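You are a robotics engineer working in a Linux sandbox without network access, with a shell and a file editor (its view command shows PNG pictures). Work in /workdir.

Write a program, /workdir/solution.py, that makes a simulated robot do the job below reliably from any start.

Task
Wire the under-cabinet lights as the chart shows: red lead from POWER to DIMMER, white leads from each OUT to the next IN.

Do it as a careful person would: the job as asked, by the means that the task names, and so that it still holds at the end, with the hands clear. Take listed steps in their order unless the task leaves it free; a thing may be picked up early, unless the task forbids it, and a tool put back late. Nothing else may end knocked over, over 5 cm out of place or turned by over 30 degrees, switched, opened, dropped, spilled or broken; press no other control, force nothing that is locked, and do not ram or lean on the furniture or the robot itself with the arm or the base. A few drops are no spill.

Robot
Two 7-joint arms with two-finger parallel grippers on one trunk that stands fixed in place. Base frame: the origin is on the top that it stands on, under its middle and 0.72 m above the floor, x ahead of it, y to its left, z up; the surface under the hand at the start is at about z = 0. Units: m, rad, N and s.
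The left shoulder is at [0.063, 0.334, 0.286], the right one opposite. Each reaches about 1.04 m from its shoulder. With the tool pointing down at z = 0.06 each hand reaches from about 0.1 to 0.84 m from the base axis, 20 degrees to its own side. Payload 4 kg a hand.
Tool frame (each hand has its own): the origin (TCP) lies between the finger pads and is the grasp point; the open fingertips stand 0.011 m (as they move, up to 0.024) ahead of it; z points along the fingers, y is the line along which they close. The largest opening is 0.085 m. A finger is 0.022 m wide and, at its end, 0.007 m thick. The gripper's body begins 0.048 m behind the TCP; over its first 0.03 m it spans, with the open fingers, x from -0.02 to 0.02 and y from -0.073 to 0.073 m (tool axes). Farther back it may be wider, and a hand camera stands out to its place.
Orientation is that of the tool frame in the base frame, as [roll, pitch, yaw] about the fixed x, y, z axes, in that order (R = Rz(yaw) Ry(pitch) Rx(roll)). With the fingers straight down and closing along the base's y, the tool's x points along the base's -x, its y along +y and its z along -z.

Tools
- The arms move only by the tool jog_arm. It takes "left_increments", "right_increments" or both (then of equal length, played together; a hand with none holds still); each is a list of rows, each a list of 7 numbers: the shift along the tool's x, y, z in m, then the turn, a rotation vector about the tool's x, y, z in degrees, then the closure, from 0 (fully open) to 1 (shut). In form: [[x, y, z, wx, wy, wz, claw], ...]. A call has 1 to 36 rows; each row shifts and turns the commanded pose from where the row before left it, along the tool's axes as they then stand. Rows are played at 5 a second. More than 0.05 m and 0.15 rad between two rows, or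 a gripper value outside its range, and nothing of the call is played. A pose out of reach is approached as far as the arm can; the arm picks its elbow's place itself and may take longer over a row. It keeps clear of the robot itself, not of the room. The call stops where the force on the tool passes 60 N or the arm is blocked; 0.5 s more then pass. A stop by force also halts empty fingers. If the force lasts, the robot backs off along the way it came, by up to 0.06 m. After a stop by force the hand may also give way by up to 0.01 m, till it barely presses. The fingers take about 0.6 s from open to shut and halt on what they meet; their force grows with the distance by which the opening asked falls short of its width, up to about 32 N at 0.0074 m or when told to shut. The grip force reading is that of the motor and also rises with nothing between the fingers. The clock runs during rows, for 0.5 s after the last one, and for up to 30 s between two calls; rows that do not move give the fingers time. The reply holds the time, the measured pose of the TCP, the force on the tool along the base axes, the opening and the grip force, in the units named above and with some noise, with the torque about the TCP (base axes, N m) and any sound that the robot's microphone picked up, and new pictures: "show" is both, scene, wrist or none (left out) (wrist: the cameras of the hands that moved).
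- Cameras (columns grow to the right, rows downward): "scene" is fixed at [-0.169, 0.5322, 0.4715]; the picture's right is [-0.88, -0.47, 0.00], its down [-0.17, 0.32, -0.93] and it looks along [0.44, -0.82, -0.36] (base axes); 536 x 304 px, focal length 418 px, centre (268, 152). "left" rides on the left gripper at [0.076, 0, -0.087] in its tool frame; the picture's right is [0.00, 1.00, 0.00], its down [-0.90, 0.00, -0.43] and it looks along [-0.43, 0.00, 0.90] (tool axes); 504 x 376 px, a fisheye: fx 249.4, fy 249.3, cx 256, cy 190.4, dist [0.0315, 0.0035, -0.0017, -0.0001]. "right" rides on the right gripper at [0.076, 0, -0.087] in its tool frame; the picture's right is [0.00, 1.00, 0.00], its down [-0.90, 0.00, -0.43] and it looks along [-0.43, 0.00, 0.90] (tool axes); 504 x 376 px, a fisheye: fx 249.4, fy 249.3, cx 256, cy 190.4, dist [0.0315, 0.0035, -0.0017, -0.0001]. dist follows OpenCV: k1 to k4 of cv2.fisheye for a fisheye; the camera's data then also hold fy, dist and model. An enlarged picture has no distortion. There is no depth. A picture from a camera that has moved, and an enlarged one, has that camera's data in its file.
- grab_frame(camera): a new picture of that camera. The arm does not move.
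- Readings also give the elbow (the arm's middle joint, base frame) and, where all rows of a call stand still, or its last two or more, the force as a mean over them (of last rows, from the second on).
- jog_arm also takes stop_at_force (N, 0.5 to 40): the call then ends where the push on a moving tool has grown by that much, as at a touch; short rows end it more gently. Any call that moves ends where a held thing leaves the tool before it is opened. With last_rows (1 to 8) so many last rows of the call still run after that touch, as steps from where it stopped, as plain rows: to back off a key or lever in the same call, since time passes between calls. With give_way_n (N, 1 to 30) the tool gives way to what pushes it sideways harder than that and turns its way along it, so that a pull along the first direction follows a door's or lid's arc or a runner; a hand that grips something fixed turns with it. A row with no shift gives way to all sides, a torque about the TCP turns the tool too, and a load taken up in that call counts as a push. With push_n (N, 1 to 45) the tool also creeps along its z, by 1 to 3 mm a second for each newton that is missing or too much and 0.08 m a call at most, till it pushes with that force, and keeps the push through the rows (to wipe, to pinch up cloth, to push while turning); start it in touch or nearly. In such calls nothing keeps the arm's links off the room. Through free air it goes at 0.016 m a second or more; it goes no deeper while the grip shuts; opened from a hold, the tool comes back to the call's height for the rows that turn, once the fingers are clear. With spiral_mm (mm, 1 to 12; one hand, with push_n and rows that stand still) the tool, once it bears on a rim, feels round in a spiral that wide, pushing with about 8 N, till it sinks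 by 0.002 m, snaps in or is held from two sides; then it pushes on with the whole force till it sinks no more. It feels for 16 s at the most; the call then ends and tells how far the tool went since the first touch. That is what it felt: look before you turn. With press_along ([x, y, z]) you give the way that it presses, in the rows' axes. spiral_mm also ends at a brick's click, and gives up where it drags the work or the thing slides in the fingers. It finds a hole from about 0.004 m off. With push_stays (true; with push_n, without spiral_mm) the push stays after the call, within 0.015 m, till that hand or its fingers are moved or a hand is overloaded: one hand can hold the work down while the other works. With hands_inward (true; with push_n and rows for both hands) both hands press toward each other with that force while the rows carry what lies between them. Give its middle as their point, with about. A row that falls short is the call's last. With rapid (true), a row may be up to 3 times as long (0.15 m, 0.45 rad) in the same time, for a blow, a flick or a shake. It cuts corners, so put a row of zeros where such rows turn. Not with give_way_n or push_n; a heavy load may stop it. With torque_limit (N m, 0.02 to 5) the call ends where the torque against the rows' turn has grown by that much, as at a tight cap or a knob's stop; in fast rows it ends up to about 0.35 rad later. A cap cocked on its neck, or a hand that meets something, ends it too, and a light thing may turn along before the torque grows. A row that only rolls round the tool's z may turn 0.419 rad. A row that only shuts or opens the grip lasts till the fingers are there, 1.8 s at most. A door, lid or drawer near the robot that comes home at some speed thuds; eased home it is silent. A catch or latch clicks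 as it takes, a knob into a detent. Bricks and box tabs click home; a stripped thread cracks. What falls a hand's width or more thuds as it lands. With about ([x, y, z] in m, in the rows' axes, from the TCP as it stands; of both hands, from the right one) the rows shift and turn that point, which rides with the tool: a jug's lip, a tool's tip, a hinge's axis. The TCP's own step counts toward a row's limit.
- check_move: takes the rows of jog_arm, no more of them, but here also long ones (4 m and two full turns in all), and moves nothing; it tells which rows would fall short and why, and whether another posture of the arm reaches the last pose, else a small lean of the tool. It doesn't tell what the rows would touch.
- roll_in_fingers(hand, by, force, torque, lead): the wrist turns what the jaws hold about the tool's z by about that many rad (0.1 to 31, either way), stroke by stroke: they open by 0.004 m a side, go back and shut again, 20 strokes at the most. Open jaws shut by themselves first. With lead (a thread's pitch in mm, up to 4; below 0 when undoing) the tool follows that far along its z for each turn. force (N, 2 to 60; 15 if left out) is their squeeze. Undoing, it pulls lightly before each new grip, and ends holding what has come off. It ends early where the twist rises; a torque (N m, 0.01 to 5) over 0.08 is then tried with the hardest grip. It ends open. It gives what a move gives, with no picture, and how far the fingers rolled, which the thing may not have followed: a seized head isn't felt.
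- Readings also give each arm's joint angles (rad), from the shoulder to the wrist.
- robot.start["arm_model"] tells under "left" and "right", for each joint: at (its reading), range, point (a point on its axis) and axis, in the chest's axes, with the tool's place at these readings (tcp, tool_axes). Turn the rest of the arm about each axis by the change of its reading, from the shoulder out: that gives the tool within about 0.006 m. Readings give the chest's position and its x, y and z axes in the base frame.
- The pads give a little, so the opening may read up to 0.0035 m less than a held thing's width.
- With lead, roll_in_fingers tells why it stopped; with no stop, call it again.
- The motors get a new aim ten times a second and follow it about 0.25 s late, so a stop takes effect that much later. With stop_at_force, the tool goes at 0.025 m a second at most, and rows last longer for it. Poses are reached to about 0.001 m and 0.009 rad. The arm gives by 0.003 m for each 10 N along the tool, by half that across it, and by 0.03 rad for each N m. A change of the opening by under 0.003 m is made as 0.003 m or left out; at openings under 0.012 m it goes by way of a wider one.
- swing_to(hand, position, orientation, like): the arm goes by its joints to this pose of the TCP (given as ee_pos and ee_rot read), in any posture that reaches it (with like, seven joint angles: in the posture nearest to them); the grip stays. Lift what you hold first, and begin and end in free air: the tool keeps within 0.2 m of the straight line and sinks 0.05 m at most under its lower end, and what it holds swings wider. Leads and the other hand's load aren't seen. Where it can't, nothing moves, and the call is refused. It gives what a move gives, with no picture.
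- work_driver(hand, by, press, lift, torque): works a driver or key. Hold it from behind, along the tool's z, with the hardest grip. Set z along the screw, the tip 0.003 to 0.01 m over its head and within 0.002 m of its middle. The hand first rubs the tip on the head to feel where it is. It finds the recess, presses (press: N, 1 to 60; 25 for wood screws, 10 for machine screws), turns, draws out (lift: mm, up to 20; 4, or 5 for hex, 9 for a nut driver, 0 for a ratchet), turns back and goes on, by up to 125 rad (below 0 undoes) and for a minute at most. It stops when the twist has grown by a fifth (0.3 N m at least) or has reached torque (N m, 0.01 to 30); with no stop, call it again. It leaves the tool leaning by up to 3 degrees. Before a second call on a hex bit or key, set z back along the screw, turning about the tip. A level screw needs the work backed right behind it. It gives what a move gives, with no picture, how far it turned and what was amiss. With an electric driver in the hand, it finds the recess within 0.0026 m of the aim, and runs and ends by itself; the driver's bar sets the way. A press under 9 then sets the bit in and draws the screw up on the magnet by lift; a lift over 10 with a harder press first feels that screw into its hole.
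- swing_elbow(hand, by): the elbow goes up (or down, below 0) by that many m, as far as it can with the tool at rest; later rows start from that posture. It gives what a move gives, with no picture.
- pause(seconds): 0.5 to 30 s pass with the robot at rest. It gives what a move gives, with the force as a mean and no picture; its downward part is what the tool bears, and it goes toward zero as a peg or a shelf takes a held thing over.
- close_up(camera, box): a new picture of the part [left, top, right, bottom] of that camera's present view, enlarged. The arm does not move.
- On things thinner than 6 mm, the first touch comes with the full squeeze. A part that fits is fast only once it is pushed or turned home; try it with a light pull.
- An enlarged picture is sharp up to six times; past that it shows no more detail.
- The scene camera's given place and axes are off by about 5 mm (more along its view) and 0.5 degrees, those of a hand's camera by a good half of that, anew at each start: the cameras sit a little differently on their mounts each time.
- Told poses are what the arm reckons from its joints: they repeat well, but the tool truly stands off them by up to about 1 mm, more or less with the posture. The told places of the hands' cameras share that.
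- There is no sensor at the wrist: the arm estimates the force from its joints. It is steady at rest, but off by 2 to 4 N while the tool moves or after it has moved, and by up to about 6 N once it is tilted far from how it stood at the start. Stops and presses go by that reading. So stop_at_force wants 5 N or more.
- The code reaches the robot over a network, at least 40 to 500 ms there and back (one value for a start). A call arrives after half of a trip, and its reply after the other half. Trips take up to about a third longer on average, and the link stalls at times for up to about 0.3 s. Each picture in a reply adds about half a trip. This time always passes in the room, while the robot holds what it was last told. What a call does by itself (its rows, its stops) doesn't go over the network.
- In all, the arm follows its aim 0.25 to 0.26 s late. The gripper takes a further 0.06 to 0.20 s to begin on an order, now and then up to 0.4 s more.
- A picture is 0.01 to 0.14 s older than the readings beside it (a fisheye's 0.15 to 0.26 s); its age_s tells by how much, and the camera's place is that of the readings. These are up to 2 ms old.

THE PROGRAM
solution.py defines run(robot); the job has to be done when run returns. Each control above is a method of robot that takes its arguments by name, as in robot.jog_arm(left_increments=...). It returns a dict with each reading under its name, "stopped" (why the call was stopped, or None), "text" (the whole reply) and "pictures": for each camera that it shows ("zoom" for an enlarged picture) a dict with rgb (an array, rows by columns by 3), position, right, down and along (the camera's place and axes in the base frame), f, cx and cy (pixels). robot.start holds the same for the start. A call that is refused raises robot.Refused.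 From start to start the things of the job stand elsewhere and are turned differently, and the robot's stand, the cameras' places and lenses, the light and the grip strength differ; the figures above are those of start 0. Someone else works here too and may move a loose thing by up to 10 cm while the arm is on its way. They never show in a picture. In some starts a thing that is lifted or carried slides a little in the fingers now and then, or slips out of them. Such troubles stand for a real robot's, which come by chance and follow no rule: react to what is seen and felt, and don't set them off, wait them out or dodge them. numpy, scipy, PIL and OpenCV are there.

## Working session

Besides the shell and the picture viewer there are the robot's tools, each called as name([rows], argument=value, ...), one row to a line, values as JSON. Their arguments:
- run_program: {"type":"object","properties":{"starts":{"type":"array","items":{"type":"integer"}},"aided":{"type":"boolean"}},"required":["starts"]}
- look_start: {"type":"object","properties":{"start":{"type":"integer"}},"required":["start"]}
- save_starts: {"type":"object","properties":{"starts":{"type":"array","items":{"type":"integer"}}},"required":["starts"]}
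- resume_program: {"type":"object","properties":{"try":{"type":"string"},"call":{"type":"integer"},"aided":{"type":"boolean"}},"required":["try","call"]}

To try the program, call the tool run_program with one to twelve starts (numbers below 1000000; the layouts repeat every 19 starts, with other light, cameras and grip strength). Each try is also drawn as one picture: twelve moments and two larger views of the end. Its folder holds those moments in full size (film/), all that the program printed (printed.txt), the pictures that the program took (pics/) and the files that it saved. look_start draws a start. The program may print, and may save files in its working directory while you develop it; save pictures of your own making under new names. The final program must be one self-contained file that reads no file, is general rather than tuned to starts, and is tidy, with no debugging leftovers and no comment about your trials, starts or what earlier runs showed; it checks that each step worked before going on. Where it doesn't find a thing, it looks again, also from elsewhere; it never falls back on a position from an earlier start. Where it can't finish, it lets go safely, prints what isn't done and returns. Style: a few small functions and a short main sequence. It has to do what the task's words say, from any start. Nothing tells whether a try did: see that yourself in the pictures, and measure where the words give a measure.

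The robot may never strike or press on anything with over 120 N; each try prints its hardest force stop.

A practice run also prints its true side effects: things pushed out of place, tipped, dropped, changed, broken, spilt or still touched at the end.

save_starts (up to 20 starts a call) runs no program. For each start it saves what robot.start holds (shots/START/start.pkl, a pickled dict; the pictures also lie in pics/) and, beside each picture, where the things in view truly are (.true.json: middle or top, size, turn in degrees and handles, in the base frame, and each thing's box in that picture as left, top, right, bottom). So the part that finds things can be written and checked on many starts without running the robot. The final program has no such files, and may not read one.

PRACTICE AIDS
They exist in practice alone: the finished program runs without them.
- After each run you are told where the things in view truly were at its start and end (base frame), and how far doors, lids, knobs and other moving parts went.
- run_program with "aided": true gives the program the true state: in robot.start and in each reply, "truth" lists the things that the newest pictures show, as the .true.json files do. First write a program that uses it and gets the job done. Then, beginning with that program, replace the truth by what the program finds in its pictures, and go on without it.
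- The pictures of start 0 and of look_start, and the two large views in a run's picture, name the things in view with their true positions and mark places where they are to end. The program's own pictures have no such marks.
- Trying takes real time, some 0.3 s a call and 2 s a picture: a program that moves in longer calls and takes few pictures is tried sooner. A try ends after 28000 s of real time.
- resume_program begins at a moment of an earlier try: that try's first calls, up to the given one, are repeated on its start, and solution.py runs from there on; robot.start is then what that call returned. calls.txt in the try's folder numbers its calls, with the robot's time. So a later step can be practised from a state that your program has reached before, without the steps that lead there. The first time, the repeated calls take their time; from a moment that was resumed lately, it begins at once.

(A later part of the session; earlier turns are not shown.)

run_program(starts=[0,1,2,3,4,5,6,7,8,9])

```text
start 0: the program ran to its end; ended at 3 s after 6 calls; force stops 0; side effects: none; picture: runs/006_start0/film.png
truly, at the start (base frame, m): red lead middle [0.319, -0.402, 0.003]; red plug middle [0.299, -0.272, 0.007], turned -22.0 degrees; red plug middle [0.339, -0.532, 0.007], turned -6.0 degrees; white lead middle [0.238, 0.029, 0.003]; white plug middle [0.212, 0.158, 0.007], turned -10.0 degrees; white plug middle [0.264, -0.101, 0.007], turned -27.0 degrees; white lead middle [0.336, -0.031, 0.003]; white plug middle [0.343, 0.1, 0.007], turned -25.0 degrees; white plug middle [0.329, -0.163, 0.007], turned -42.0 degrees; white lead middle [0.372, -0.357, 0.003]; white plug middle [0.343, -0.228, 0.007], turned -9.0 degrees; white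 plug middle [0.401, -0.485, 0.007], turned -26.0 degrees; wiring chart middle [0.509, -0.156, 0.133], turned -95.0 degrees
truly, at the end (base frame, m): red lead middle [0.319, -0.402, 0.003]; red plug middle [0.299, -0.272, 0.007], turned -22.0 degrees; red plug middle [0.339, -0.532, 0.007], turned -6.0 degrees; white lead middle [0.238, 0.029, 0.003]; white plug middle [0.212, 0.158, 0.007], turned -10.0 degrees; white plug middle [0.264, -0.101, 0.007], turned -27.0 degrees; white lead middle [0.336, -0.031, 0.003]; white plug middle [0.343, 0.1, 0.007], turned -25.0 degrees; white plug middle [0.329, -0.163, 0.007], turned -42.0 degrees; white lead middle [0.372, -0.357, 0.003]; white plug middle [0.343, -0.228, 0.007], turned -9.0 degrees; white plug middle [0.401, -0.485, 0.007], turned -26.0 degrees; wiring chart middle [0.509, -0.156, 0.133], turned -95.0 degrees
    ["left joints allow a turn about the tool's z of: [0.698, -5.934]", "right joints allow a turn about the tool's z of: [0.698, -5.76]"]
    ["left joints allow a turn about the tool's z of: [0.873, -5.411]", "right joints allow a turn about the tool's z of: [0.698, -5.76]"]
[0.576, 0.532, -0.257, 0.922, -0.208, 2.005, 2.262]
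[-0.075, 0.267, 0.639, 1.349, 0.138, 1.913, -2.395]

start 1: the program ran to its end; ended at 3 s after 6 calls; force stops 0; side effects: none; picture: runs/006_start1/film.png
truly, at the start (base frame, m): red lead middle [0.292, -0.383, 0.003]; red plug middle [0.286, -0.251, 0.007], turned -29.0 degrees; red plug middle [0.297, -0.514, 0.007], turned -13.0 degrees; white lead middle [0.292, -0.034, 0.003]; white plug middle [0.295, 0.098, 0.007], turned -23.0 degrees; white plug middle [0.289, -0.166, 0.007], turned -40.0 degrees; white lead middle [0.393, -0.109, 0.003]; white plug middle [0.392, 0.023, 0.007], turned -21.0 degrees; white plug middle [0.395, -0.24, 0.007], turned -38.0 degrees; white lead middle [0.344, -0.326, 0.003]; white plug middle [0.34, -0.195, 0.007], turned -20.0 degrees; white plug middle [0.349, -0.458, 0.007], turned -37.0 degrees; wiring chart middle [0.553, -0.201, 0.133], turned -80.0 degrees
truly, at the end (base frame, m): red lead middle [0.292, -0.383, 0.003]; red plug middle [0.286, -0.251, 0.007], turned -29.0 degrees; red plug middle [0.297, -0.514, 0.007], turned -13.0 degrees; white lead middle [0.292, -0.034, 0.003]; white plug middle [0.295, 0.098, 0.007], turned -23.0 degrees; white plug middle [0.289, -0.166, 0.007], turned -40.0 degrees; white lead middle [0.393, -0.109, 0.003]; white plug middle [0.392, 0.023, 0.007], turned -21.0 degrees; white plug middle [0.395, -0.24, 0.007], turned -38.0 degrees; white lead middle [0.344, -0.326, 0.003]; white plug middle [0.34, -0.195, 0.007], turned -20.0 degrees; white plug middle [0.349, -0.458, 0.007], turned -37.0 degrees; wiring chart middle [0.553, -0.201, 0.133], turned -80.0 degrees
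    ["left joints allow a turn about the tool's z of: [0.698, -5.934]", "right joints allow a turn about the tool's z of: [0.698, -6.283]"]
    ["left joints allow a turn about the tool's z of: [0.873, -5.411]", "right joints allow a turn about the tool's z of: [1.222, -5.585]"]
[0.682, 0.567, -0.119, 0.845, -0.274, 2.033, 2.264]
[-0.353, 0.447, 0.468, 1.077, 0.131, 1.974, -2.299]

start 2: the program ran to its end; ended at 3 s after 6 calls; force stops 0; side effects: none; picture: runs/006_start2/film.png
truly, at the start (base frame, m): red lead middle [0.3, -0.405, 0.003]; red plug middle [0.299, -0.273, 0.007], turned -30.0 degrees; red plug middle [0.302, -0.536, 0.007], turned -14.0 degrees; white lead middle [0.264, -0.07, 0.003]; white plug middle [0.264, 0.062, 0.007], turned -22.0 degrees; white plug middle [0.264, -0.202, 0.007], turned -39.0 degrees; white lead middle [0.325, -0.038, 0.003]; white plug middle [0.33, 0.094, 0.007], turned -24.0 degrees; white plug middle [0.32, -0.17, 0.007], turned -41.0 degrees; white lead middle [0.347, -0.442, 0.003]; white plug middle [0.351, -0.31, 0.007], turned -23.0 degrees; white plug middle [0.344, -0.573, 0.007], turned -40.0 degrees; wiring chart middle [0.508, -0.227, 0.133], turned -83.0 degrees
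truly, at the end (base frame, m): red lead middle [0.3, -0.405, 0.003]; red plug middle [0.299, -0.273, 0.007], turned -30.0 degrees; red plug middle [0.302, -0.536, 0.007], turned -14.0 degrees; white lead middle [0.264, -0.07, 0.003]; white plug middle [0.264, 0.062, 0.007], turned -22.0 degrees; white plug middle [0.264, -0.202, 0.007], turned -39.0 degrees; white lead middle [0.325, -0.038, 0.003]; white plug middle [0.33, 0.094, 0.007], turned -24.0 degrees; white plug middle [0.32, -0.17, 0.007], turned -41.0 degrees; white lead middle [0.347, -0.442, 0.003]; white plug middle [0.351, -0.31, 0.007], turned -23.0 degrees; white plug middle [0.344, -0.573, 0.007], turned -40.0 degrees; wiring chart middle [0.508, -0.227, 0.133], turned -83.0 degrees
    ["left joints allow a turn about the tool's z of: [0.698, -5.934]", "right joints allow a turn about the tool's z of: [0.873, -6.283]"]
    ["left joints allow a turn about the tool's z of: [0.873, -5.236]", "right joints allow a turn about the tool's z of: [0.873, -5.76]"]
[0.695, 0.593, -0.136, 0.805, -0.271, 2.046, 2.236]
[-0.391, 0.33, 0.49, 1.25, 0.195, 1.885, -2.227]

start 3: the program ran to its end; ended at 4 s after 6 calls; force stops 0; side effects: none; picture: runs/006_start3/film.png
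truly, at the start (base frame, m): red lead middle [0.353, -0.326, 0.003]; red plug middle [0.336, -0.196, 0.007], turned -23.0 degrees; red plug middle [0.37, -0.457, 0.007], turned -7.0 degrees; white lead middle [0.29, 0.039, 0.003]; white plug middle [0.262, 0.167, 0.007], turned -9.0 degrees; white plug middle [0.319, -0.09, 0.007], turned -26.0 degrees; white lead middle [0.286, 0.152, 0.003]; white plug middle [0.226, 0.269, 0.007], turned 5.0 degrees; white plug middle [0.347, 0.035, 0.007], turned -11.0 degrees; white lead middle [0.401, -0.209, 0.003]; white plug middle [0.366, -0.082, 0.007], turned -6.0 degrees; white plug middle [0.436, -0.336, 0.007], turned -23.0 degrees; wiring chart middle [0.52, -0.03, 0.133], turned -73.0 degrees
truly, at the end (base frame, m): red lead middle [0.353, -0.326, 0.003]; red plug middle [0.336, -0.196, 0.007], turned -23.0 degrees; red plug middle [0.37, -0.457, 0.007], turned -7.0 degrees; white lead middle [0.29, 0.039, 0.003]; white plug middle [0.262, 0.167, 0.007], turned -9.0 degrees; white plug middle [0.319, -0.09, 0.007], turned -26.0 degrees; white lead middle [0.286, 0.152, 0.003]; white plug middle [0.226, 0.269, 0.007], turned 5.0 degrees; white plug middle [0.347, 0.035, 0.007], turned -11.0 degrees; white lead middle [0.401, -0.209, 0.003]; white plug middle [0.366, -0.082, 0.007], turned -6.0 degrees; white plug middle [0.436, -0.336, 0.007], turned -23.0 degrees; wiring chart middle [0.52, -0.03, 0.133], turned -73.0 degrees
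    ["left joints allow a turn about the tool's z of: [0.698, -5.76]", "right joints allow a turn about the tool's z of: [1.047, -5.934]"]
    ['left hand out of reach, approached as far as the arm can: row 3 (row 3: joint 6 at its end (1 is at the shoulder); short by 0.023 m and 0.087 rad)', "left joints allow a turn about the tool's z of: [0.698, -5.585]", "right joints allow a turn about the tool's z of: [0.873, -5.934]"]
[0.438, 0.707, -0.375, 0.602, 0.068, 2.051, 2.417]
[0.546, 0.367, 1.164, 1.349, -0.147, 1.918, -2.532]

start 4: the program ran to its end; ended at 3 s after 6 calls; force stops 0; side effects: none; picture: runs/006_start4/film.png
truly, at the start (base frame, m): red lead middle [0.422, -0.135, 0.003]; red plug middle [0.341, -0.031, 0.007], turned 7.0 degrees; red plug middle [0.503, -0.238, 0.007], turned 23.0 degrees; white lead middle [0.223, 0.147, 0.003]; white plug middle [0.144, 0.251, 0.007], turned 16.0 degrees; white plug middle [0.304, 0.042, 0.007], turned -1.0 degrees; white lead middle [0.282, 0.146, 0.003]; white plug middle [0.209, 0.255, 0.007], turned 12.0 degrees; white plug middle [0.356, 0.037, 0.007], turned -5.0 degrees; white lead middle [0.495, -0.09, 0.003]; white plug middle [0.415, 0.014, 0.007], turned 16.0 degrees; white plug middle [0.576, -0.194, 0.007], turned -1.0 degrees; wiring chart middle [0.493, 0.14, 0.133], turned -49.0 degrees
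truly, at the end (base frame, m): red lead middle [0.422, -0.135, 0.003]; red plug middle [0.341, -0.031, 0.007], turned 7.0 degrees; red plug middle [0.503, -0.238, 0.007], turned 23.0 degrees; white lead middle [0.223, 0.147, 0.003]; white plug middle [0.144, 0.251, 0.007], turned 16.0 degrees; white plug middle [0.304, 0.042, 0.007], turned -1.0 degrees; white lead middle [0.282, 0.146, 0.003]; white plug middle [0.209, 0.255, 0.007], turned 12.0 degrees; white plug middle [0.356, 0.037, 0.007], turned -5.0 degrees; white lead middle [0.495, -0.09, 0.003]; white plug middle [0.415, 0.014, 0.007], turned 16.0 degrees; white plug middle [0.576, -0.194, 0.007], turned -1.0 degrees; wiring chart middle [0.493, 0.14, 0.133], turned -49.0 degrees
    ["left joints allow a turn about the tool's z of: [0.524, -5.934]", "right joints allow a turn about the tool's z of: [5.76, -1.222]"]
    ["left joints allow a turn about the tool's z of: [0.524, -5.934]", "right joints allow a turn about the tool's z of: [5.76, -1.396]"]
[0.077, 0.232, -0.436, 1.379, -0.127, 1.943, 2.599]
[0.056, 0.337, -0.637, 1.279, -0.091, 1.936, 2.424]

start 5: the program ran to its end; ended at 5 s after 6 calls; force stops 0; side effects: none; picture: runs/006_start5/film.png
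truly, at the start (base frame, m): red lead middle [0.477, -0.15, 0.003]; red plug middle [0.609, -0.151, 0.007], turned -121.0 degrees; red plug middle [0.346, -0.149, 0.007], turned -105.0 degrees; white lead middle [0.736, -0.023, 0.003]; white plug middle [0.868, -0.031, 0.007], turned -115.0 degrees; white plug middle [0.605, -0.016, 0.007], turned -132.0 degrees; white lead middle [0.83, -0.048, 0.003]; white plug middle [0.961, -0.035, 0.007], turned -106.0 degrees; white plug middle [0.699, -0.061, 0.007], turned -123.0 degrees; white lead middle [0.399, -0.101, 0.003]; white plug middle [0.529, -0.084, 0.007], turned -104.0 degrees; white plug middle [0.268, -0.119, 0.007], turned -121.0 degrees; wiring chart middle [0.473, -0.306, 0.133], turned 176.0 degrees
truly, at the end (base frame, m): red lead middle [0.477, -0.15, 0.003]; red plug middle [0.609, -0.151, 0.007], turned -121.0 degrees; red plug middle [0.346, -0.149, 0.007], turned -105.0 degrees; white lead middle [0.736, -0.023, 0.003]; white plug middle [0.868, -0.031, 0.007], turned -115.0 degrees; white plug middle [0.605, -0.016, 0.007], turned -132.0 degrees; white lead middle [0.83, -0.048, 0.003]; white plug middle [0.961, -0.035, 0.007], turned -106.0 degrees; white plug middle [0.699, -0.061, 0.007], turned -123.0 degrees; white lead middle [0.399, -0.101, 0.003]; white plug middle [0.529, -0.084, 0.007], turned -104.0 degrees; white plug middle [0.268, -0.119, 0.007], turned -121.0 degrees; wiring chart middle [0.473, -0.306, 0.133], turned 176.0 degrees
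    ["left joints allow a turn about the tool's z of: [1.222, -5.76]", "right joints allow a turn about the tool's z of: [5.76, -0.524]"]
    ["left joints allow a turn about the tool's z of: [1.396, -5.76]", "right joints allow a turn about the tool's z of: [5.76, -0.524]"]
[0.01, 0.316, -0.653, 1.311, -0.087, 1.934, 2.45]
[-0.007, 0.258, -0.578, 1.365, -0.103, 1.934, 2.541]

start 6: the program ran to its end; ended at 3 s after 6 calls; force stops 0; side effects: none; picture: runs/006_start6/film.png
truly, at the start (base frame, m): red lead middle [0.257, -0.366, 0.003]; red plug middle [0.271, -0.235, 0.007], turned -37.0 degrees; red plug middle [0.242, -0.497, 0.007], turned -21.0 degrees; white lead middle [0.313, 0.0, 0.003]; white plug middle [0.317, 0.131, 0.007], turned -23.0 degrees; white plug middle [0.309, -0.132, 0.007], turned -40.0 degrees; white lead middle [0.358, -0.01, 0.003]; white plug middle [0.372, 0.121, 0.007], turned -28.0 degrees; white plug middle [0.344, -0.141, 0.007], turned -45.0 degrees; white lead middle [0.316, -0.373, 0.003]; white plug middle [0.317, -0.241, 0.007], turned -22.0 degrees; white plug middle [0.316, -0.505, 0.007], turned -39.0 degrees; wiring chart middle [0.474, -0.207, 0.133], turned -98.0 degrees
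truly, at the end (base frame, m): red lead middle [0.257, -0.366, 0.003]; red plug middle [0.271, -0.235, 0.007], turned -37.0 degrees; red plug middle [0.242, -0.497, 0.007], turned -21.0 degrees; white lead middle [0.313, 0.0, 0.003]; white plug middle [0.317, 0.131, 0.007], turned -23.0 degrees; white plug middle [0.309, -0.132, 0.007], turned -40.0 degrees; white lead middle [0.358, -0.01, 0.003]; white plug middle [0.372, 0.121, 0.007], turned -28.0 degrees; white plug middle [0.344, -0.141, 0.007], turned -45.0 degrees; white lead middle [0.316, -0.373, 0.003]; white plug middle [0.317, -0.241, 0.007], turned -22.0 degrees; white plug middle [0.316, -0.505, 0.007], turned -39.0 degrees; wiring chart middle [0.474, -0.207, 0.133], turned -98.0 degrees
    ["left joints allow a turn about the tool's z of: [0.698, -5.934]", "right joints allow a turn about the tool's z of: [1.047, -5.934]"]
    ["left joints allow a turn about the tool's z of: [0.873, -5.411]", "right joints allow a turn about the tool's z of: [1.222, -5.76]"]
[0.571, 0.531, -0.258, 0.927, -0.208, 2.004, 2.269]
[-0.098, 0.452, 0.757, 1.131, 0.026, 1.977, -2.286]

start 7: the program ran to its end; ended at 4 s after 6 calls; force stops 0; side effects: none; picture: runs/006_start7/film.png
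truly, at the start (base frame, m): red lead middle [0.524, -0.227, 0.003]; red plug middle [0.429, -0.137, 0.007], turned 16.0 degrees; red plug middle [0.62, -0.318, 0.007], turned 32.0 degrees; white lead middle [0.192, 0.123, 0.003]; white plug middle [0.098, 0.216, 0.007], turned 24.0 degrees; white plug middle [0.286, 0.031, 0.007], turned 7.0 degrees; white lead middle [0.27, 0.099, 0.003]; white plug middle [0.187, 0.201, 0.007], turned 17.0 degrees; white plug middle [0.354, -0.003, 0.007], turned 0.0 degrees; white lead middle [0.539, -0.166, 0.003]; white plug middle [0.453, -0.067, 0.007], turned 19.0 degrees; white plug middle [0.626, -0.265, 0.007], turned 2.0 degrees; wiring chart middle [0.503, 0.135, 0.133], turned -36.0 degrees
truly, at the end (base frame, m): red lead middle [0.524, -0.227, 0.003]; red plug middle [0.429, -0.137, 0.007], turned 16.0 degrees; red plug middle [0.62, -0.318, 0.007], turned 32.0 degrees; white lead middle [0.192, 0.123, 0.003]; white plug middle [0.098, 0.216, 0.007], turned 24.0 degrees; white plug middle [0.286, 0.031, 0.007], turned 7.0 degrees; white lead middle [0.27, 0.099, 0.003]; white plug middle [0.187, 0.201, 0.007], turned 17.0 degrees; white plug middle [0.354, -0.003, 0.007], turned 0.0 degrees; white lead middle [0.539, -0.166, 0.003]; white plug middle [0.453, -0.067, 0.007], turned 19.0 degrees; white plug middle [0.626, -0.265, 0.007], turned 2.0 degrees; wiring chart middle [0.503, 0.135, 0.133], turned -36.0 degrees
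    ["left joints allow a turn about the tool's z of: [0.524, -5.76]", "right joints allow a turn about the tool's z of: [6.109, -0.873]"]
    ["left joints allow a turn about the tool's z of: [1.396, -5.76]", "right joints allow a turn about the tool's z of: [6.109, -0.524]"]
[-0.03, 0.284, -0.641, 1.346, -0.096, 1.932, 2.499]
[-0.763, 0.531, -1.457, 1.375, 0.248, 2.042, 2.447]

start 8: the program ran to its end; ended at 3 s after 6 calls; force stops 0; side effects: none; picture: runs/006_start8/film.png
truly, at the start (base frame, m): red lead middle [0.218, -0.015, 0.003]; red plug middle [0.346, 0.018, 0.007], turned -106.0 degrees; red plug middle [0.091, -0.048, 0.007], turned -91.0 degrees; white lead middle [0.602, -0.002, 0.004]; white plug middle [0.717, 0.063, 0.007], turned -149.0 degrees; white plug middle [0.488, -0.067, 0.007], turned 115.0 degrees; white lead middle [0.677, 0.018, 0.003]; white plug middle [0.806, 0.042, 0.007], turned -77.0 degrees; white plug middle [0.547, -0.006, 0.007], turned 175.0 degrees; white lead middle [0.269, -0.081, 0.003]; white plug middle [0.386, -0.022, 0.007], turned -85.0 degrees; white plug middle [0.152, -0.141, 0.007], turned -102.0 degrees; wiring chart middle [0.558, -0.212, 0.133], turned -162.0 degrees
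truly, at the end (base frame, m): red lead middle [0.218, -0.015, 0.003]; red plug middle [0.346, 0.018, 0.007], turned -106.0 degrees; red plug middle [0.091, -0.048, 0.007], turned -91.0 degrees; white lead middle [0.602, -0.002, 0.004]; white plug middle [0.717, 0.063, 0.007], turned -149.0 degrees; white plug middle [0.488, -0.067, 0.007], turned 115.0 degrees; white lead middle [0.677, 0.018, 0.003]; white plug middle [0.806, 0.042, 0.007], turned -77.0 degrees; white plug middle [0.547, -0.006, 0.007], turned 175.0 degrees; white lead middle [0.269, -0.081, 0.003]; white plug middle [0.386, -0.022, 0.007], turned -85.0 degrees; white plug middle [0.152, -0.141, 0.007], turned -102.0 degrees; wiring chart middle [0.558, -0.212, 0.133], turned -162.0 degrees
    ["left joints allow a turn about the tool's z of: [0.873, -6.109]", "right joints allow a turn about the tool's z of: [5.76, -1.222]"]
    ["left joints allow a turn about the tool's z of: [0.698, -6.109]", "right joints allow a turn about the tool's z of: [5.76, -1.396]"]
[-0.449, 0.485, -1.127, 1.253, 0.173, 2.023, 2.482]
[0.005, 0.346, -0.71, 1.286, -0.072, 1.929, 2.403]

start 9: the program ran to its end; ended at 6 s after 6 calls; force stops 0; side effects: none; picture: runs/006_start9/film.png
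truly, at the start (base frame, m): red lead middle [0.503, -0.191, 0.003]; red plug middle [0.409, -0.098, 0.007], turned 14.0 degrees; red plug middle [0.596, -0.284, 0.007], turned 30.0 degrees; white lead middle [0.267, 0.064, 0.003]; white plug middle [0.179, 0.162, 0.007], turned 21.0 degrees; white plug middle [0.357, -0.033, 0.007], turned 4.0 degrees; white lead middle [0.294, 0.102, 0.003]; white plug middle [0.215, 0.207, 0.007], turned 15.0 degrees; white plug middle [0.374, -0.003, 0.007], turned -2.0 degrees; white lead middle [0.532, -0.031, 0.003]; white plug middle [0.41, 0.018, 0.007], turned 47.0 degrees; white plug middle [0.655, -0.08, 0.007], turned 30.0 degrees; wiring chart middle [0.509, 0.166, 0.133], turned -37.0 degrees
truly, at the end (base frame, m): red lead middle [0.503, -0.191, 0.003]; red plug middle [0.409, -0.098, 0.007], turned 14.0 degrees; red plug middle [0.596, -0.284, 0.007], turned 30.0 degrees; white lead middle [0.267, 0.064, 0.003]; white plug middle [0.179, 0.162, 0.007], turned 21.0 degrees; white plug middle [0.357, -0.033, 0.007], turned 4.0 degrees; white lead middle [0.294, 0.102, 0.003]; white plug middle [0.215, 0.207, 0.007], turned 15.0 degrees; white plug middle [0.374, -0.003, 0.007], turned -2.0 degrees; white lead middle [0.532, -0.031, 0.003]; white plug middle [0.41, 0.018, 0.007], turned 47.0 degrees; white plug middle [0.655, -0.08, 0.007], turned 30.0 degrees; wiring chart middle [0.509, 0.166, 0.133], turned -37.0 degrees
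    ["left joints allow a turn about the tool's z of: [0.698, -5.76]", "right joints allow a turn about the tool's z of: [6.109, -0.873]"]
    ["left joints allow a turn about the tool's z of: [1.396, -5.76]", "right joints allow a turn about the tool's z of: [6.109, -0.698]"]
[0.113, 0.398, -0.672, 1.211, -0.073, 1.937, 2.34]
[-0.497, 0.496, -1.189, 1.269, 0.187, 2.026, 2.466]
```

```bash
cd /workdir; ls runs; ls dev; tail -18 solution.py; sed -i 's/;extra(b.st)$//; s/;print(b.st\[h+._joint angles.\])$//' solution.py; tail -8 solution.py
```

```text
002_start1
003_start12
004_start12
005_start12
006_start0
006_start1
006_start2
006_start3
006_start4
006_start5
006_start6
006_start7
006_start8
006_start9
all0.py
geo.py
kin.py
lib0.py
lib1.py
m0.png
m1.png
m2.png
m3.png
m4.png
mont.py
s.png
s2.png
sheet.py
t1.py
t2.py
t3.py
t4.py
    c['position']=p+M@(c['position']-p0)
    for k in('right','down','along'):c[k]=M@c[k]
    u,v=project(c,np.array(P,float))
    u=np.clip(u,half,504-half);v=np.clip(v,half,376-half)
    return b.pic(h,[int(u-half),int(v-half),int(u+half),int(v+half)],name)
def both(b,goal):
    rows={}
    for h,(p,R) in goal.items():
        rows[h]=rows_to(*pose(b.st,h),p,R,0.0)
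    n=max(map(len,rows.values()))
    b.st=b.r.jog_arm(**{h+'_increments':r+[[0]*7]*(n-len(r)) for h,r in rows.items()});extra(b.st)
def run(robot):
    b=B(robot);H=('left','right')
    both(b,{h:(np.r_[pose(b.st,h)[0][:2],0.38],down(0)) for h in H})
    for h in H:b.pic(h)
    R=down(0,-0.45)
    both(b,{h:(pose(b.st,h)[0]+[0,0,0.31]+0.31*R[:,2],R) for h in H})
    for h in H:b.pic(h);print(b.st[h+'_joint angles'])
    b.st=b.r.jog_arm(**{h+'_increments':r+[[0]*7]*(n-len(r)) for h,r in rows.items()})
def run(robot):
    b=B(robot);H=('left','right')
    both(b,{h:(np.r_[pose(b.st,h)[0][:2],0.38],down(0)) for h in H})
    for h in H:b.pic(h)
    R=down(0,-0.45)
    both(b,{h:(pose(b.st,h)[0]+[0,0,0.31]+0.31*R[:,2],R) for h in H})
    for h in H:b.pic(h)
```

run_program(starts=[10,11,12,13,14,15,16,17,18])

```text
start 10: the program ran to its end; ended at 4 s after 6 calls; force stops 0; side effects: none; picture: runs/007_start10/film.png
truly, at the start (base frame, m): red lead middle [0.291, -0.043, 0.003]; red plug middle [0.422, -0.032, 0.007], turned -116.0 degrees; red plug middle [0.16, -0.055, 0.007], turned -100.0 degrees; white lead middle [0.662, -0.037, 0.003]; white plug middle [0.793, -0.023, 0.007], turned -106.0 degrees; white plug middle [0.531, -0.051, 0.007], turned -123.0 degrees; white lead middle [0.757, -0.104, 0.003]; white plug middle [0.884, -0.139, 0.007], turned -127.0 degrees; white plug middle [0.629, -0.07, 0.007], turned -144.0 degrees; white lead middle [0.467, -0.159, 0.003]; white plug middle [0.598, -0.146, 0.007], turned -106.0 degrees; white plug middle [0.336, -0.173, 0.007], turned -123.0 degrees; wiring chart middle [0.635, -0.311, 0.133], turned -180.0 degrees
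truly, at the end (base frame, m): red lead middle [0.291, -0.043, 0.003]; red plug middle [0.422, -0.032, 0.007], turned -116.0 degrees; red plug middle [0.16, -0.055, 0.007], turned -100.0 degrees; white lead middle [0.662, -0.037, 0.003]; white plug middle [0.793, -0.023, 0.007], turned -106.0 degrees; white plug middle [0.531, -0.051, 0.007], turned -123.0 degrees; white lead middle [0.757, -0.104, 0.003]; white plug middle [0.884, -0.139, 0.007], turned -127.0 degrees; white plug middle [0.629, -0.07, 0.007], turned -144.0 degrees; white lead middle [0.467, -0.159, 0.003]; white plug middle [0.598, -0.146, 0.007], turned -106.0 degrees; white plug middle [0.336, -0.173, 0.007], turned -123.0 degrees

start 11: the program ran to its end; ended at 4 s after 6 calls; force stops 0; side effects: none; picture: runs/007_start11/film.png
truly, at the start (base frame, m): red lead middle [0.297, -0.322, 0.003]; red plug middle [0.298, -0.19, 0.007], turned -31.0 degrees; red plug middle [0.297, -0.454, 0.007], turned -15.0 degrees; white lead middle [0.266, 0.089, 0.003]; white plug middle [0.242, 0.219, 0.007], turned -11.0 degrees; white plug middle [0.29, -0.041, 0.007], turned -28.0 degrees; white lead middle [0.311, 0.009, 0.003]; white plug middle [0.317, 0.141, 0.007], turned -24.0 degrees; white plug middle [0.306, -0.122, 0.007], turned -41.0 degrees; white lead middle [0.366, -0.253, 0.003]; white plug middle [0.354, -0.122, 0.007], turned -16.0 degrees; white plug middle [0.379, -0.384, 0.007], turned -33.0 degrees; wiring chart middle [0.576, -0.183, 0.133], turned -89.0 degrees
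truly, at the end (base frame, m): red lead middle [0.297, -0.322, 0.003]; red plug middle [0.298, -0.19, 0.007], turned -31.0 degrees; red plug middle [0.297, -0.454, 0.007], turned -15.0 degrees; white lead middle [0.266, 0.089, 0.003]; white plug middle [0.242, 0.219, 0.007], turned -11.0 degrees; white plug middle [0.29, -0.041, 0.007], turned -28.0 degrees; white lead middle [0.311, 0.009, 0.003]; white plug middle [0.317, 0.141, 0.007], turned -24.0 degrees; white plug middle [0.306, -0.122, 0.007], turned -41.0 degrees; white lead middle [0.366, -0.253, 0.003]; white plug middle [0.354, -0.122, 0.007], turned -16.0 degrees; white plug middle [0.379, -0.384, 0.007], turned -33.0 degrees

start 12: the program ran to its end; ended at 4 s after 6 calls; force stops 0; side effects: none; picture: runs/007_start12/film.png
truly, at the start (base frame, m): red lead middle [0.754, 0.005, 0.003]; red plug middle [0.622, 0.017, 0.007], turned 54.0 degrees; red plug middle [0.885, -0.006, 0.007], turned 70.0 degrees; white lead middle [0.29, 0.045, 0.005]; white plug middle [0.163, 0.06, 0.007], turned -26.0 degrees; white plug middle [0.418, 0.019, 0.007], turned 0.0 degrees; white lead middle [0.318, 0.043, 0.003]; white plug middle [0.191, 0.005, 0.007], turned -156.0 degrees; white plug middle [0.448, 0.07, 0.007], turned -156.0 degrees; white lead middle [0.71, 0.112, 0.003]; white plug middle [0.58, 0.134, 0.007], turned 59.0 degrees; white plug middle [0.84, 0.091, 0.007], turned 42.0 degrees; wiring chart middle [0.68, 0.28, 0.133], turned 4.0 degrees
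truly, at the end (base frame, m): red lead middle [0.754, 0.005, 0.003]; red plug middle [0.622, 0.017, 0.007], turned 54.0 degrees; red plug middle [0.885, -0.006, 0.007], turned 70.0 degrees; white lead middle [0.29, 0.045, 0.005]; white plug middle [0.163, 0.06, 0.007], turned -26.0 degrees; white plug middle [0.418, 0.019, 0.007], turned 0.0 degrees; white lead middle [0.318, 0.043, 0.003]; white plug middle [0.191, 0.005, 0.007], turned -156.0 degrees; white plug middle [0.448, 0.07, 0.007], turned -156.0 degrees; white lead middle [0.71, 0.112, 0.003]; white plug middle [0.58, 0.134, 0.007], turned 59.0 degrees; white plug middle [0.84, 0.091, 0.007], turned 42.0 degrees

start 13: the program ran to its end; ended at 3 s after 6 calls; force stops 0; side effects: none; picture: runs/007_start13/film.png
truly, at the start (base frame, m): red lead middle [0.349, -0.372, 0.003]; red plug middle [0.332, -0.241, 0.007], turned -24.0 degrees; red plug middle [0.366, -0.503, 0.007], turned -8.0 degrees; white lead middle [0.267, 0.043, 0.003]; white plug middle [0.237, 0.171, 0.007], turned -8.0 degrees; white plug middle [0.298, -0.085, 0.007], turned -25.0 degrees; white lead middle [0.326, 0.022, 0.003]; white plug middle [0.305, 0.152, 0.007], turned -12.0 degrees; white plug middle [0.348, -0.108, 0.007], turned -29.0 degrees; white lead middle [0.393, -0.355, 0.003]; white plug middle [0.372, -0.225, 0.007], turned -12.0 degrees; white plug middle [0.415, -0.485, 0.007], turned -29.0 degrees; wiring chart middle [0.499, 0.006, 0.133], turned -87.0 degrees
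truly, at the end (base frame, m): red lead middle [0.349, -0.372, 0.003]; red plug middle [0.332, -0.241, 0.007], turned -24.0 degrees; red plug middle [0.366, -0.503, 0.007], turned -8.0 degrees; white lead middle [0.267, 0.043, 0.003]; white plug middle [0.237, 0.171, 0.007], turned -8.0 degrees; white plug middle [0.298, -0.085, 0.007], turned -25.0 degrees; white lead middle [0.326, 0.022, 0.003]; white plug middle [0.305, 0.152, 0.007], turned -12.0 degrees; white plug middle [0.348, -0.108, 0.007], turned -29.0 degrees; white lead middle [0.393, -0.355, 0.003]; white plug middle [0.372, -0.225, 0.007], turned -12.0 degrees; white plug middle [0.415, -0.485, 0.007], turned -29.0 degrees; wiring chart middle [0.499, 0.006, 0.133], turned -87.0 degrees

start 14: the program ran to its end; ended at 3 s after 6 calls; force stops 0; side effects: none; picture: runs/007_start14/film.png
truly, at the start (base frame, m): red lead middle [0.732, 0.019, 0.003]; red plug middle [0.602, 0.043, 0.007], turned 49.0 degrees; red plug middle [0.862, -0.004, 0.007], turned 65.0 degrees; white lead middle [0.378, 0.038, 0.003]; white plug middle [0.247, 0.056, 0.007], turned 60.0 degrees; white plug middle [0.508, 0.021, 0.007], turned 43.0 degrees; white lead middle [0.414, 0.101, 0.003]; white plug middle [0.282, 0.107, 0.007], turned 66.0 degrees; white plug middle [0.545, 0.095, 0.007], turned 49.0 degrees; white lead middle [0.797, 0.059, 0.003]; white plug middle [0.666, 0.069, 0.007], turned 64.0 degrees; white plug middle [0.928, 0.05, 0.007], turned 47.0 degrees; wiring chart middle [0.614, 0.264, 0.133], turned -20.0 degrees
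truly, at the end (base frame, m): red lead middle [0.732, 0.019, 0.003]; red plug middle [0.602, 0.043, 0.007], turned 49.0 degrees; white lead middle [0.378, 0.038, 0.003]; white plug middle [0.247, 0.056, 0.007], turned 60.0 degrees; white plug middle [0.508, 0.021, 0.007], turned 43.0 degrees; white lead middle [0.414, 0.101, 0.003]; white plug middle [0.282, 0.107, 0.007], turned 66.0 degrees; white plug middle [0.545, 0.095, 0.007], turned 49.0 degrees; white lead middle [0.797, 0.059, 0.003]; white plug middle [0.666, 0.069, 0.007], turned 64.0 degrees; white plug middle [0.928, 0.05, 0.007], turned 47.0 degrees

start 15: the program ran to its end; ended at 3 s after 6 calls; force stops 0; side effects: none; picture: runs/007_start15/film.png
truly, at the start (base frame, m): red lead middle [0.67, -0.021, 0.003]; red plug middle [0.543, 0.016, 0.007], turned 43.0 degrees; red plug middle [0.796, -0.059, 0.007], turned 58.0 degrees; white lead middle [0.248, 0.071, 0.003]; white plug middle [0.125, 0.119, 0.007], turned 47.0 degrees; white plug middle [0.371, 0.023, 0.007], turned 30.0 degrees; white lead middle [0.348, 0.092, 0.003]; white plug middle [0.22, 0.122, 0.007], turned 55.0 degrees; white plug middle [0.477, 0.063, 0.007], turned 38.0 degrees; white lead middle [0.702, 0.061, 0.003]; white plug middle [0.571, 0.079, 0.007], turned 60.0 degrees; white plug middle [0.832, 0.043, 0.007], turned 44.0 degrees; wiring chart middle [0.533, 0.25, 0.133], turned -18.0 degrees
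truly, at the end (base frame, m): red lead middle [0.67, -0.021, 0.003]; red plug middle [0.543, 0.016, 0.007], turned 43.0 degrees; red plug middle [0.796, -0.059, 0.007], turned 58.0 degrees; white lead middle [0.248, 0.071, 0.003]; white plug middle [0.125, 0.119, 0.007], turned 47.0 degrees; white plug middle [0.371, 0.023, 0.007], turned 30.0 degrees; white lead middle [0.348, 0.092, 0.003]; white plug middle [0.22, 0.122, 0.007], turned 55.0 degrees; white plug middle [0.477, 0.063, 0.007], turned 38.0 degrees; white lead middle [0.702, 0.061, 0.003]; white plug middle [0.571, 0.079, 0.007], turned 60.0 degrees; white plug middle [0.832, 0.043, 0.007], turned 44.0 degrees; wiring chart middle [0.533, 0.25, 0.133], turned -18.0 degrees

start 16: the program ran to its end; ended at 6 s after 6 calls; force stops 0; side effects: none; picture: runs/007_start16/film.png
truly, at the start (base frame, m): red lead middle [0.345, -0.045, 0.003]; red plug middle [0.476, -0.033, 0.007], turned -116.0 degrees; red plug middle [0.214, -0.056, 0.007], turned -100.0 degrees; white lead middle [0.754, -0.034, 0.003]; white plug middle [0.885, -0.031, 0.007], turned -110.0 degrees; white plug middle [0.622, -0.038, 0.007], turned -127.0 degrees; white lead middle [0.729, -0.081, 0.003]; white plug middle [0.861, -0.076, 0.007], turned -109.0 degrees; white plug middle [0.598, -0.087, 0.007], turned -126.0 degrees; white lead middle [0.404, -0.114, 0.003]; white plug middle [0.529, -0.074, 0.007], turned -94.0 degrees; white plug middle [0.278, -0.155, 0.007], turned -111.0 degrees; wiring chart middle [0.704, -0.21, 0.133], turned 180.0 degrees
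truly, at the end (base frame, m): red lead middle [0.345, -0.045, 0.003]; red plug middle [0.476, -0.033, 0.007], turned -116.0 degrees; red plug middle [0.214, -0.056, 0.007], turned -100.0 degrees; white lead middle [0.754, -0.034, 0.003]; white plug middle [0.885, -0.031, 0.007], turned -110.0 degrees; white plug middle [0.622, -0.038, 0.007], turned -127.0 degrees; white lead middle [0.729, -0.081, 0.003]; white plug middle [0.861, -0.076, 0.007], turned -109.0 degrees; white plug middle [0.598, -0.087, 0.007], turned -126.0 degrees; white lead middle [0.404, -0.114, 0.003]; white plug middle [0.529, -0.074, 0.007], turned -94.0 degrees; white plug middle [0.278, -0.155, 0.007], turned -111.0 degrees

start 17: the program ran to its end; ended at 5 s after 6 calls; force stops 0; side effects: none; picture: runs/007_start17/film.png
truly, at the start (base frame, m): red lead middle [0.278, -0.161, 0.003]; red plug middle [0.307, -0.032, 0.007], turned -44.0 degrees; red plug middle [0.248, -0.289, 0.007], turned -28.0 degrees; white lead middle [0.378, 0.246, 0.003]; white plug middle [0.426, 0.369, 0.007], turned -43.0 degrees; white plug middle [0.331, 0.123, 0.007], turned -60.0 degrees; white lead middle [0.423, 0.236, 0.003]; white plug middle [0.464, 0.361, 0.007], turned -40.0 degrees; white plug middle [0.383, 0.11, 0.007], turned -57.0 degrees; white lead middle [0.337, -0.123, 0.003]; white plug middle [0.377, 0.003, 0.007], turned -39.0 degrees; white plug middle [0.298, -0.249, 0.007], turned -56.0 degrees; wiring chart middle [0.541, -0.027, 0.133], turned -103.0 degrees
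truly, at the end (base frame, m): red lead middle [0.278, -0.161, 0.003]; red plug middle [0.307, -0.032, 0.007], turned -44.0 degrees; red plug middle [0.248, -0.289, 0.007], turned -28.0 degrees; white lead middle [0.378, 0.246, 0.003]; white plug middle [0.426, 0.369, 0.007], turned -43.0 degrees; white plug middle [0.331, 0.123, 0.007], turned -60.0 degrees; white lead middle [0.423, 0.236, 0.003]; white plug middle [0.464, 0.361, 0.007], turned -40.0 degrees; white plug middle [0.383, 0.11, 0.007], turned -57.0 degrees; white lead middle [0.337, -0.123, 0.003]; white plug middle [0.377, 0.003, 0.007], turned -39.0 degrees; white plug middle [0.298, -0.249, 0.007], turned -56.0 degrees; wiring chart middle [0.541, -0.027, 0.133], turned -103.0 degrees

start 18: the program ran to its end; ended at 3 s after 6 calls; force stops 0; side effects: none; picture: runs/007_start18/film.png
truly, at the start (base frame, m): red lead middle [0.319, -0.393, 0.003]; red plug middle [0.293, -0.264, 0.007], turned -19.0 degrees; red plug middle [0.346, -0.522, 0.007], turned -3.0 degrees; white lead middle [0.296, -0.062, 0.003]; white plug middle [0.293, 0.07, 0.007], turned -20.0 degrees; white plug middle [0.3, -0.194, 0.007], turned -37.0 degrees; white lead middle [0.368, 0.002, 0.003]; white plug middle [0.404, 0.129, 0.007], turned -37.0 degrees; white plug middle [0.333, -0.125, 0.007], turned -54.0 degrees; white lead middle [0.364, -0.337, 0.003]; white plug middle [0.339, -0.208, 0.007], turned -11.0 degrees; white plug middle [0.389, -0.467, 0.007], turned -28.0 degrees; wiring chart middle [0.501, -0.217, 0.133], turned -84.0 degrees
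truly, at the end (base frame, m): red lead middle [0.319, -0.393, 0.003]; red plug middle [0.293, -0.264, 0.007], turned -19.0 degrees; red plug middle [0.346, -0.522, 0.007], turned -3.0 degrees; white lead middle [0.296, -0.062, 0.003]; white plug middle [0.293, 0.07, 0.007], turned -20.0 degrees; white plug middle [0.3, -0.194, 0.007], turned -37.0 degrees; white lead middle [0.368, 0.002, 0.003]; white plug middle [0.404, 0.129, 0.007], turned -37.0 degrees; white plug middle [0.333, -0.125, 0.007], turned -54.0 degrees; white lead middle [0.364, -0.337, 0.003]; white plug middle [0.339, -0.208, 0.007], turned -11.0 degrees; white plug middle [0.389, -0.467, 0.007], turned -28.0 degrees; wiring chart middle [0.501, -0.217, 0.133], turned -84.0 degrees
```

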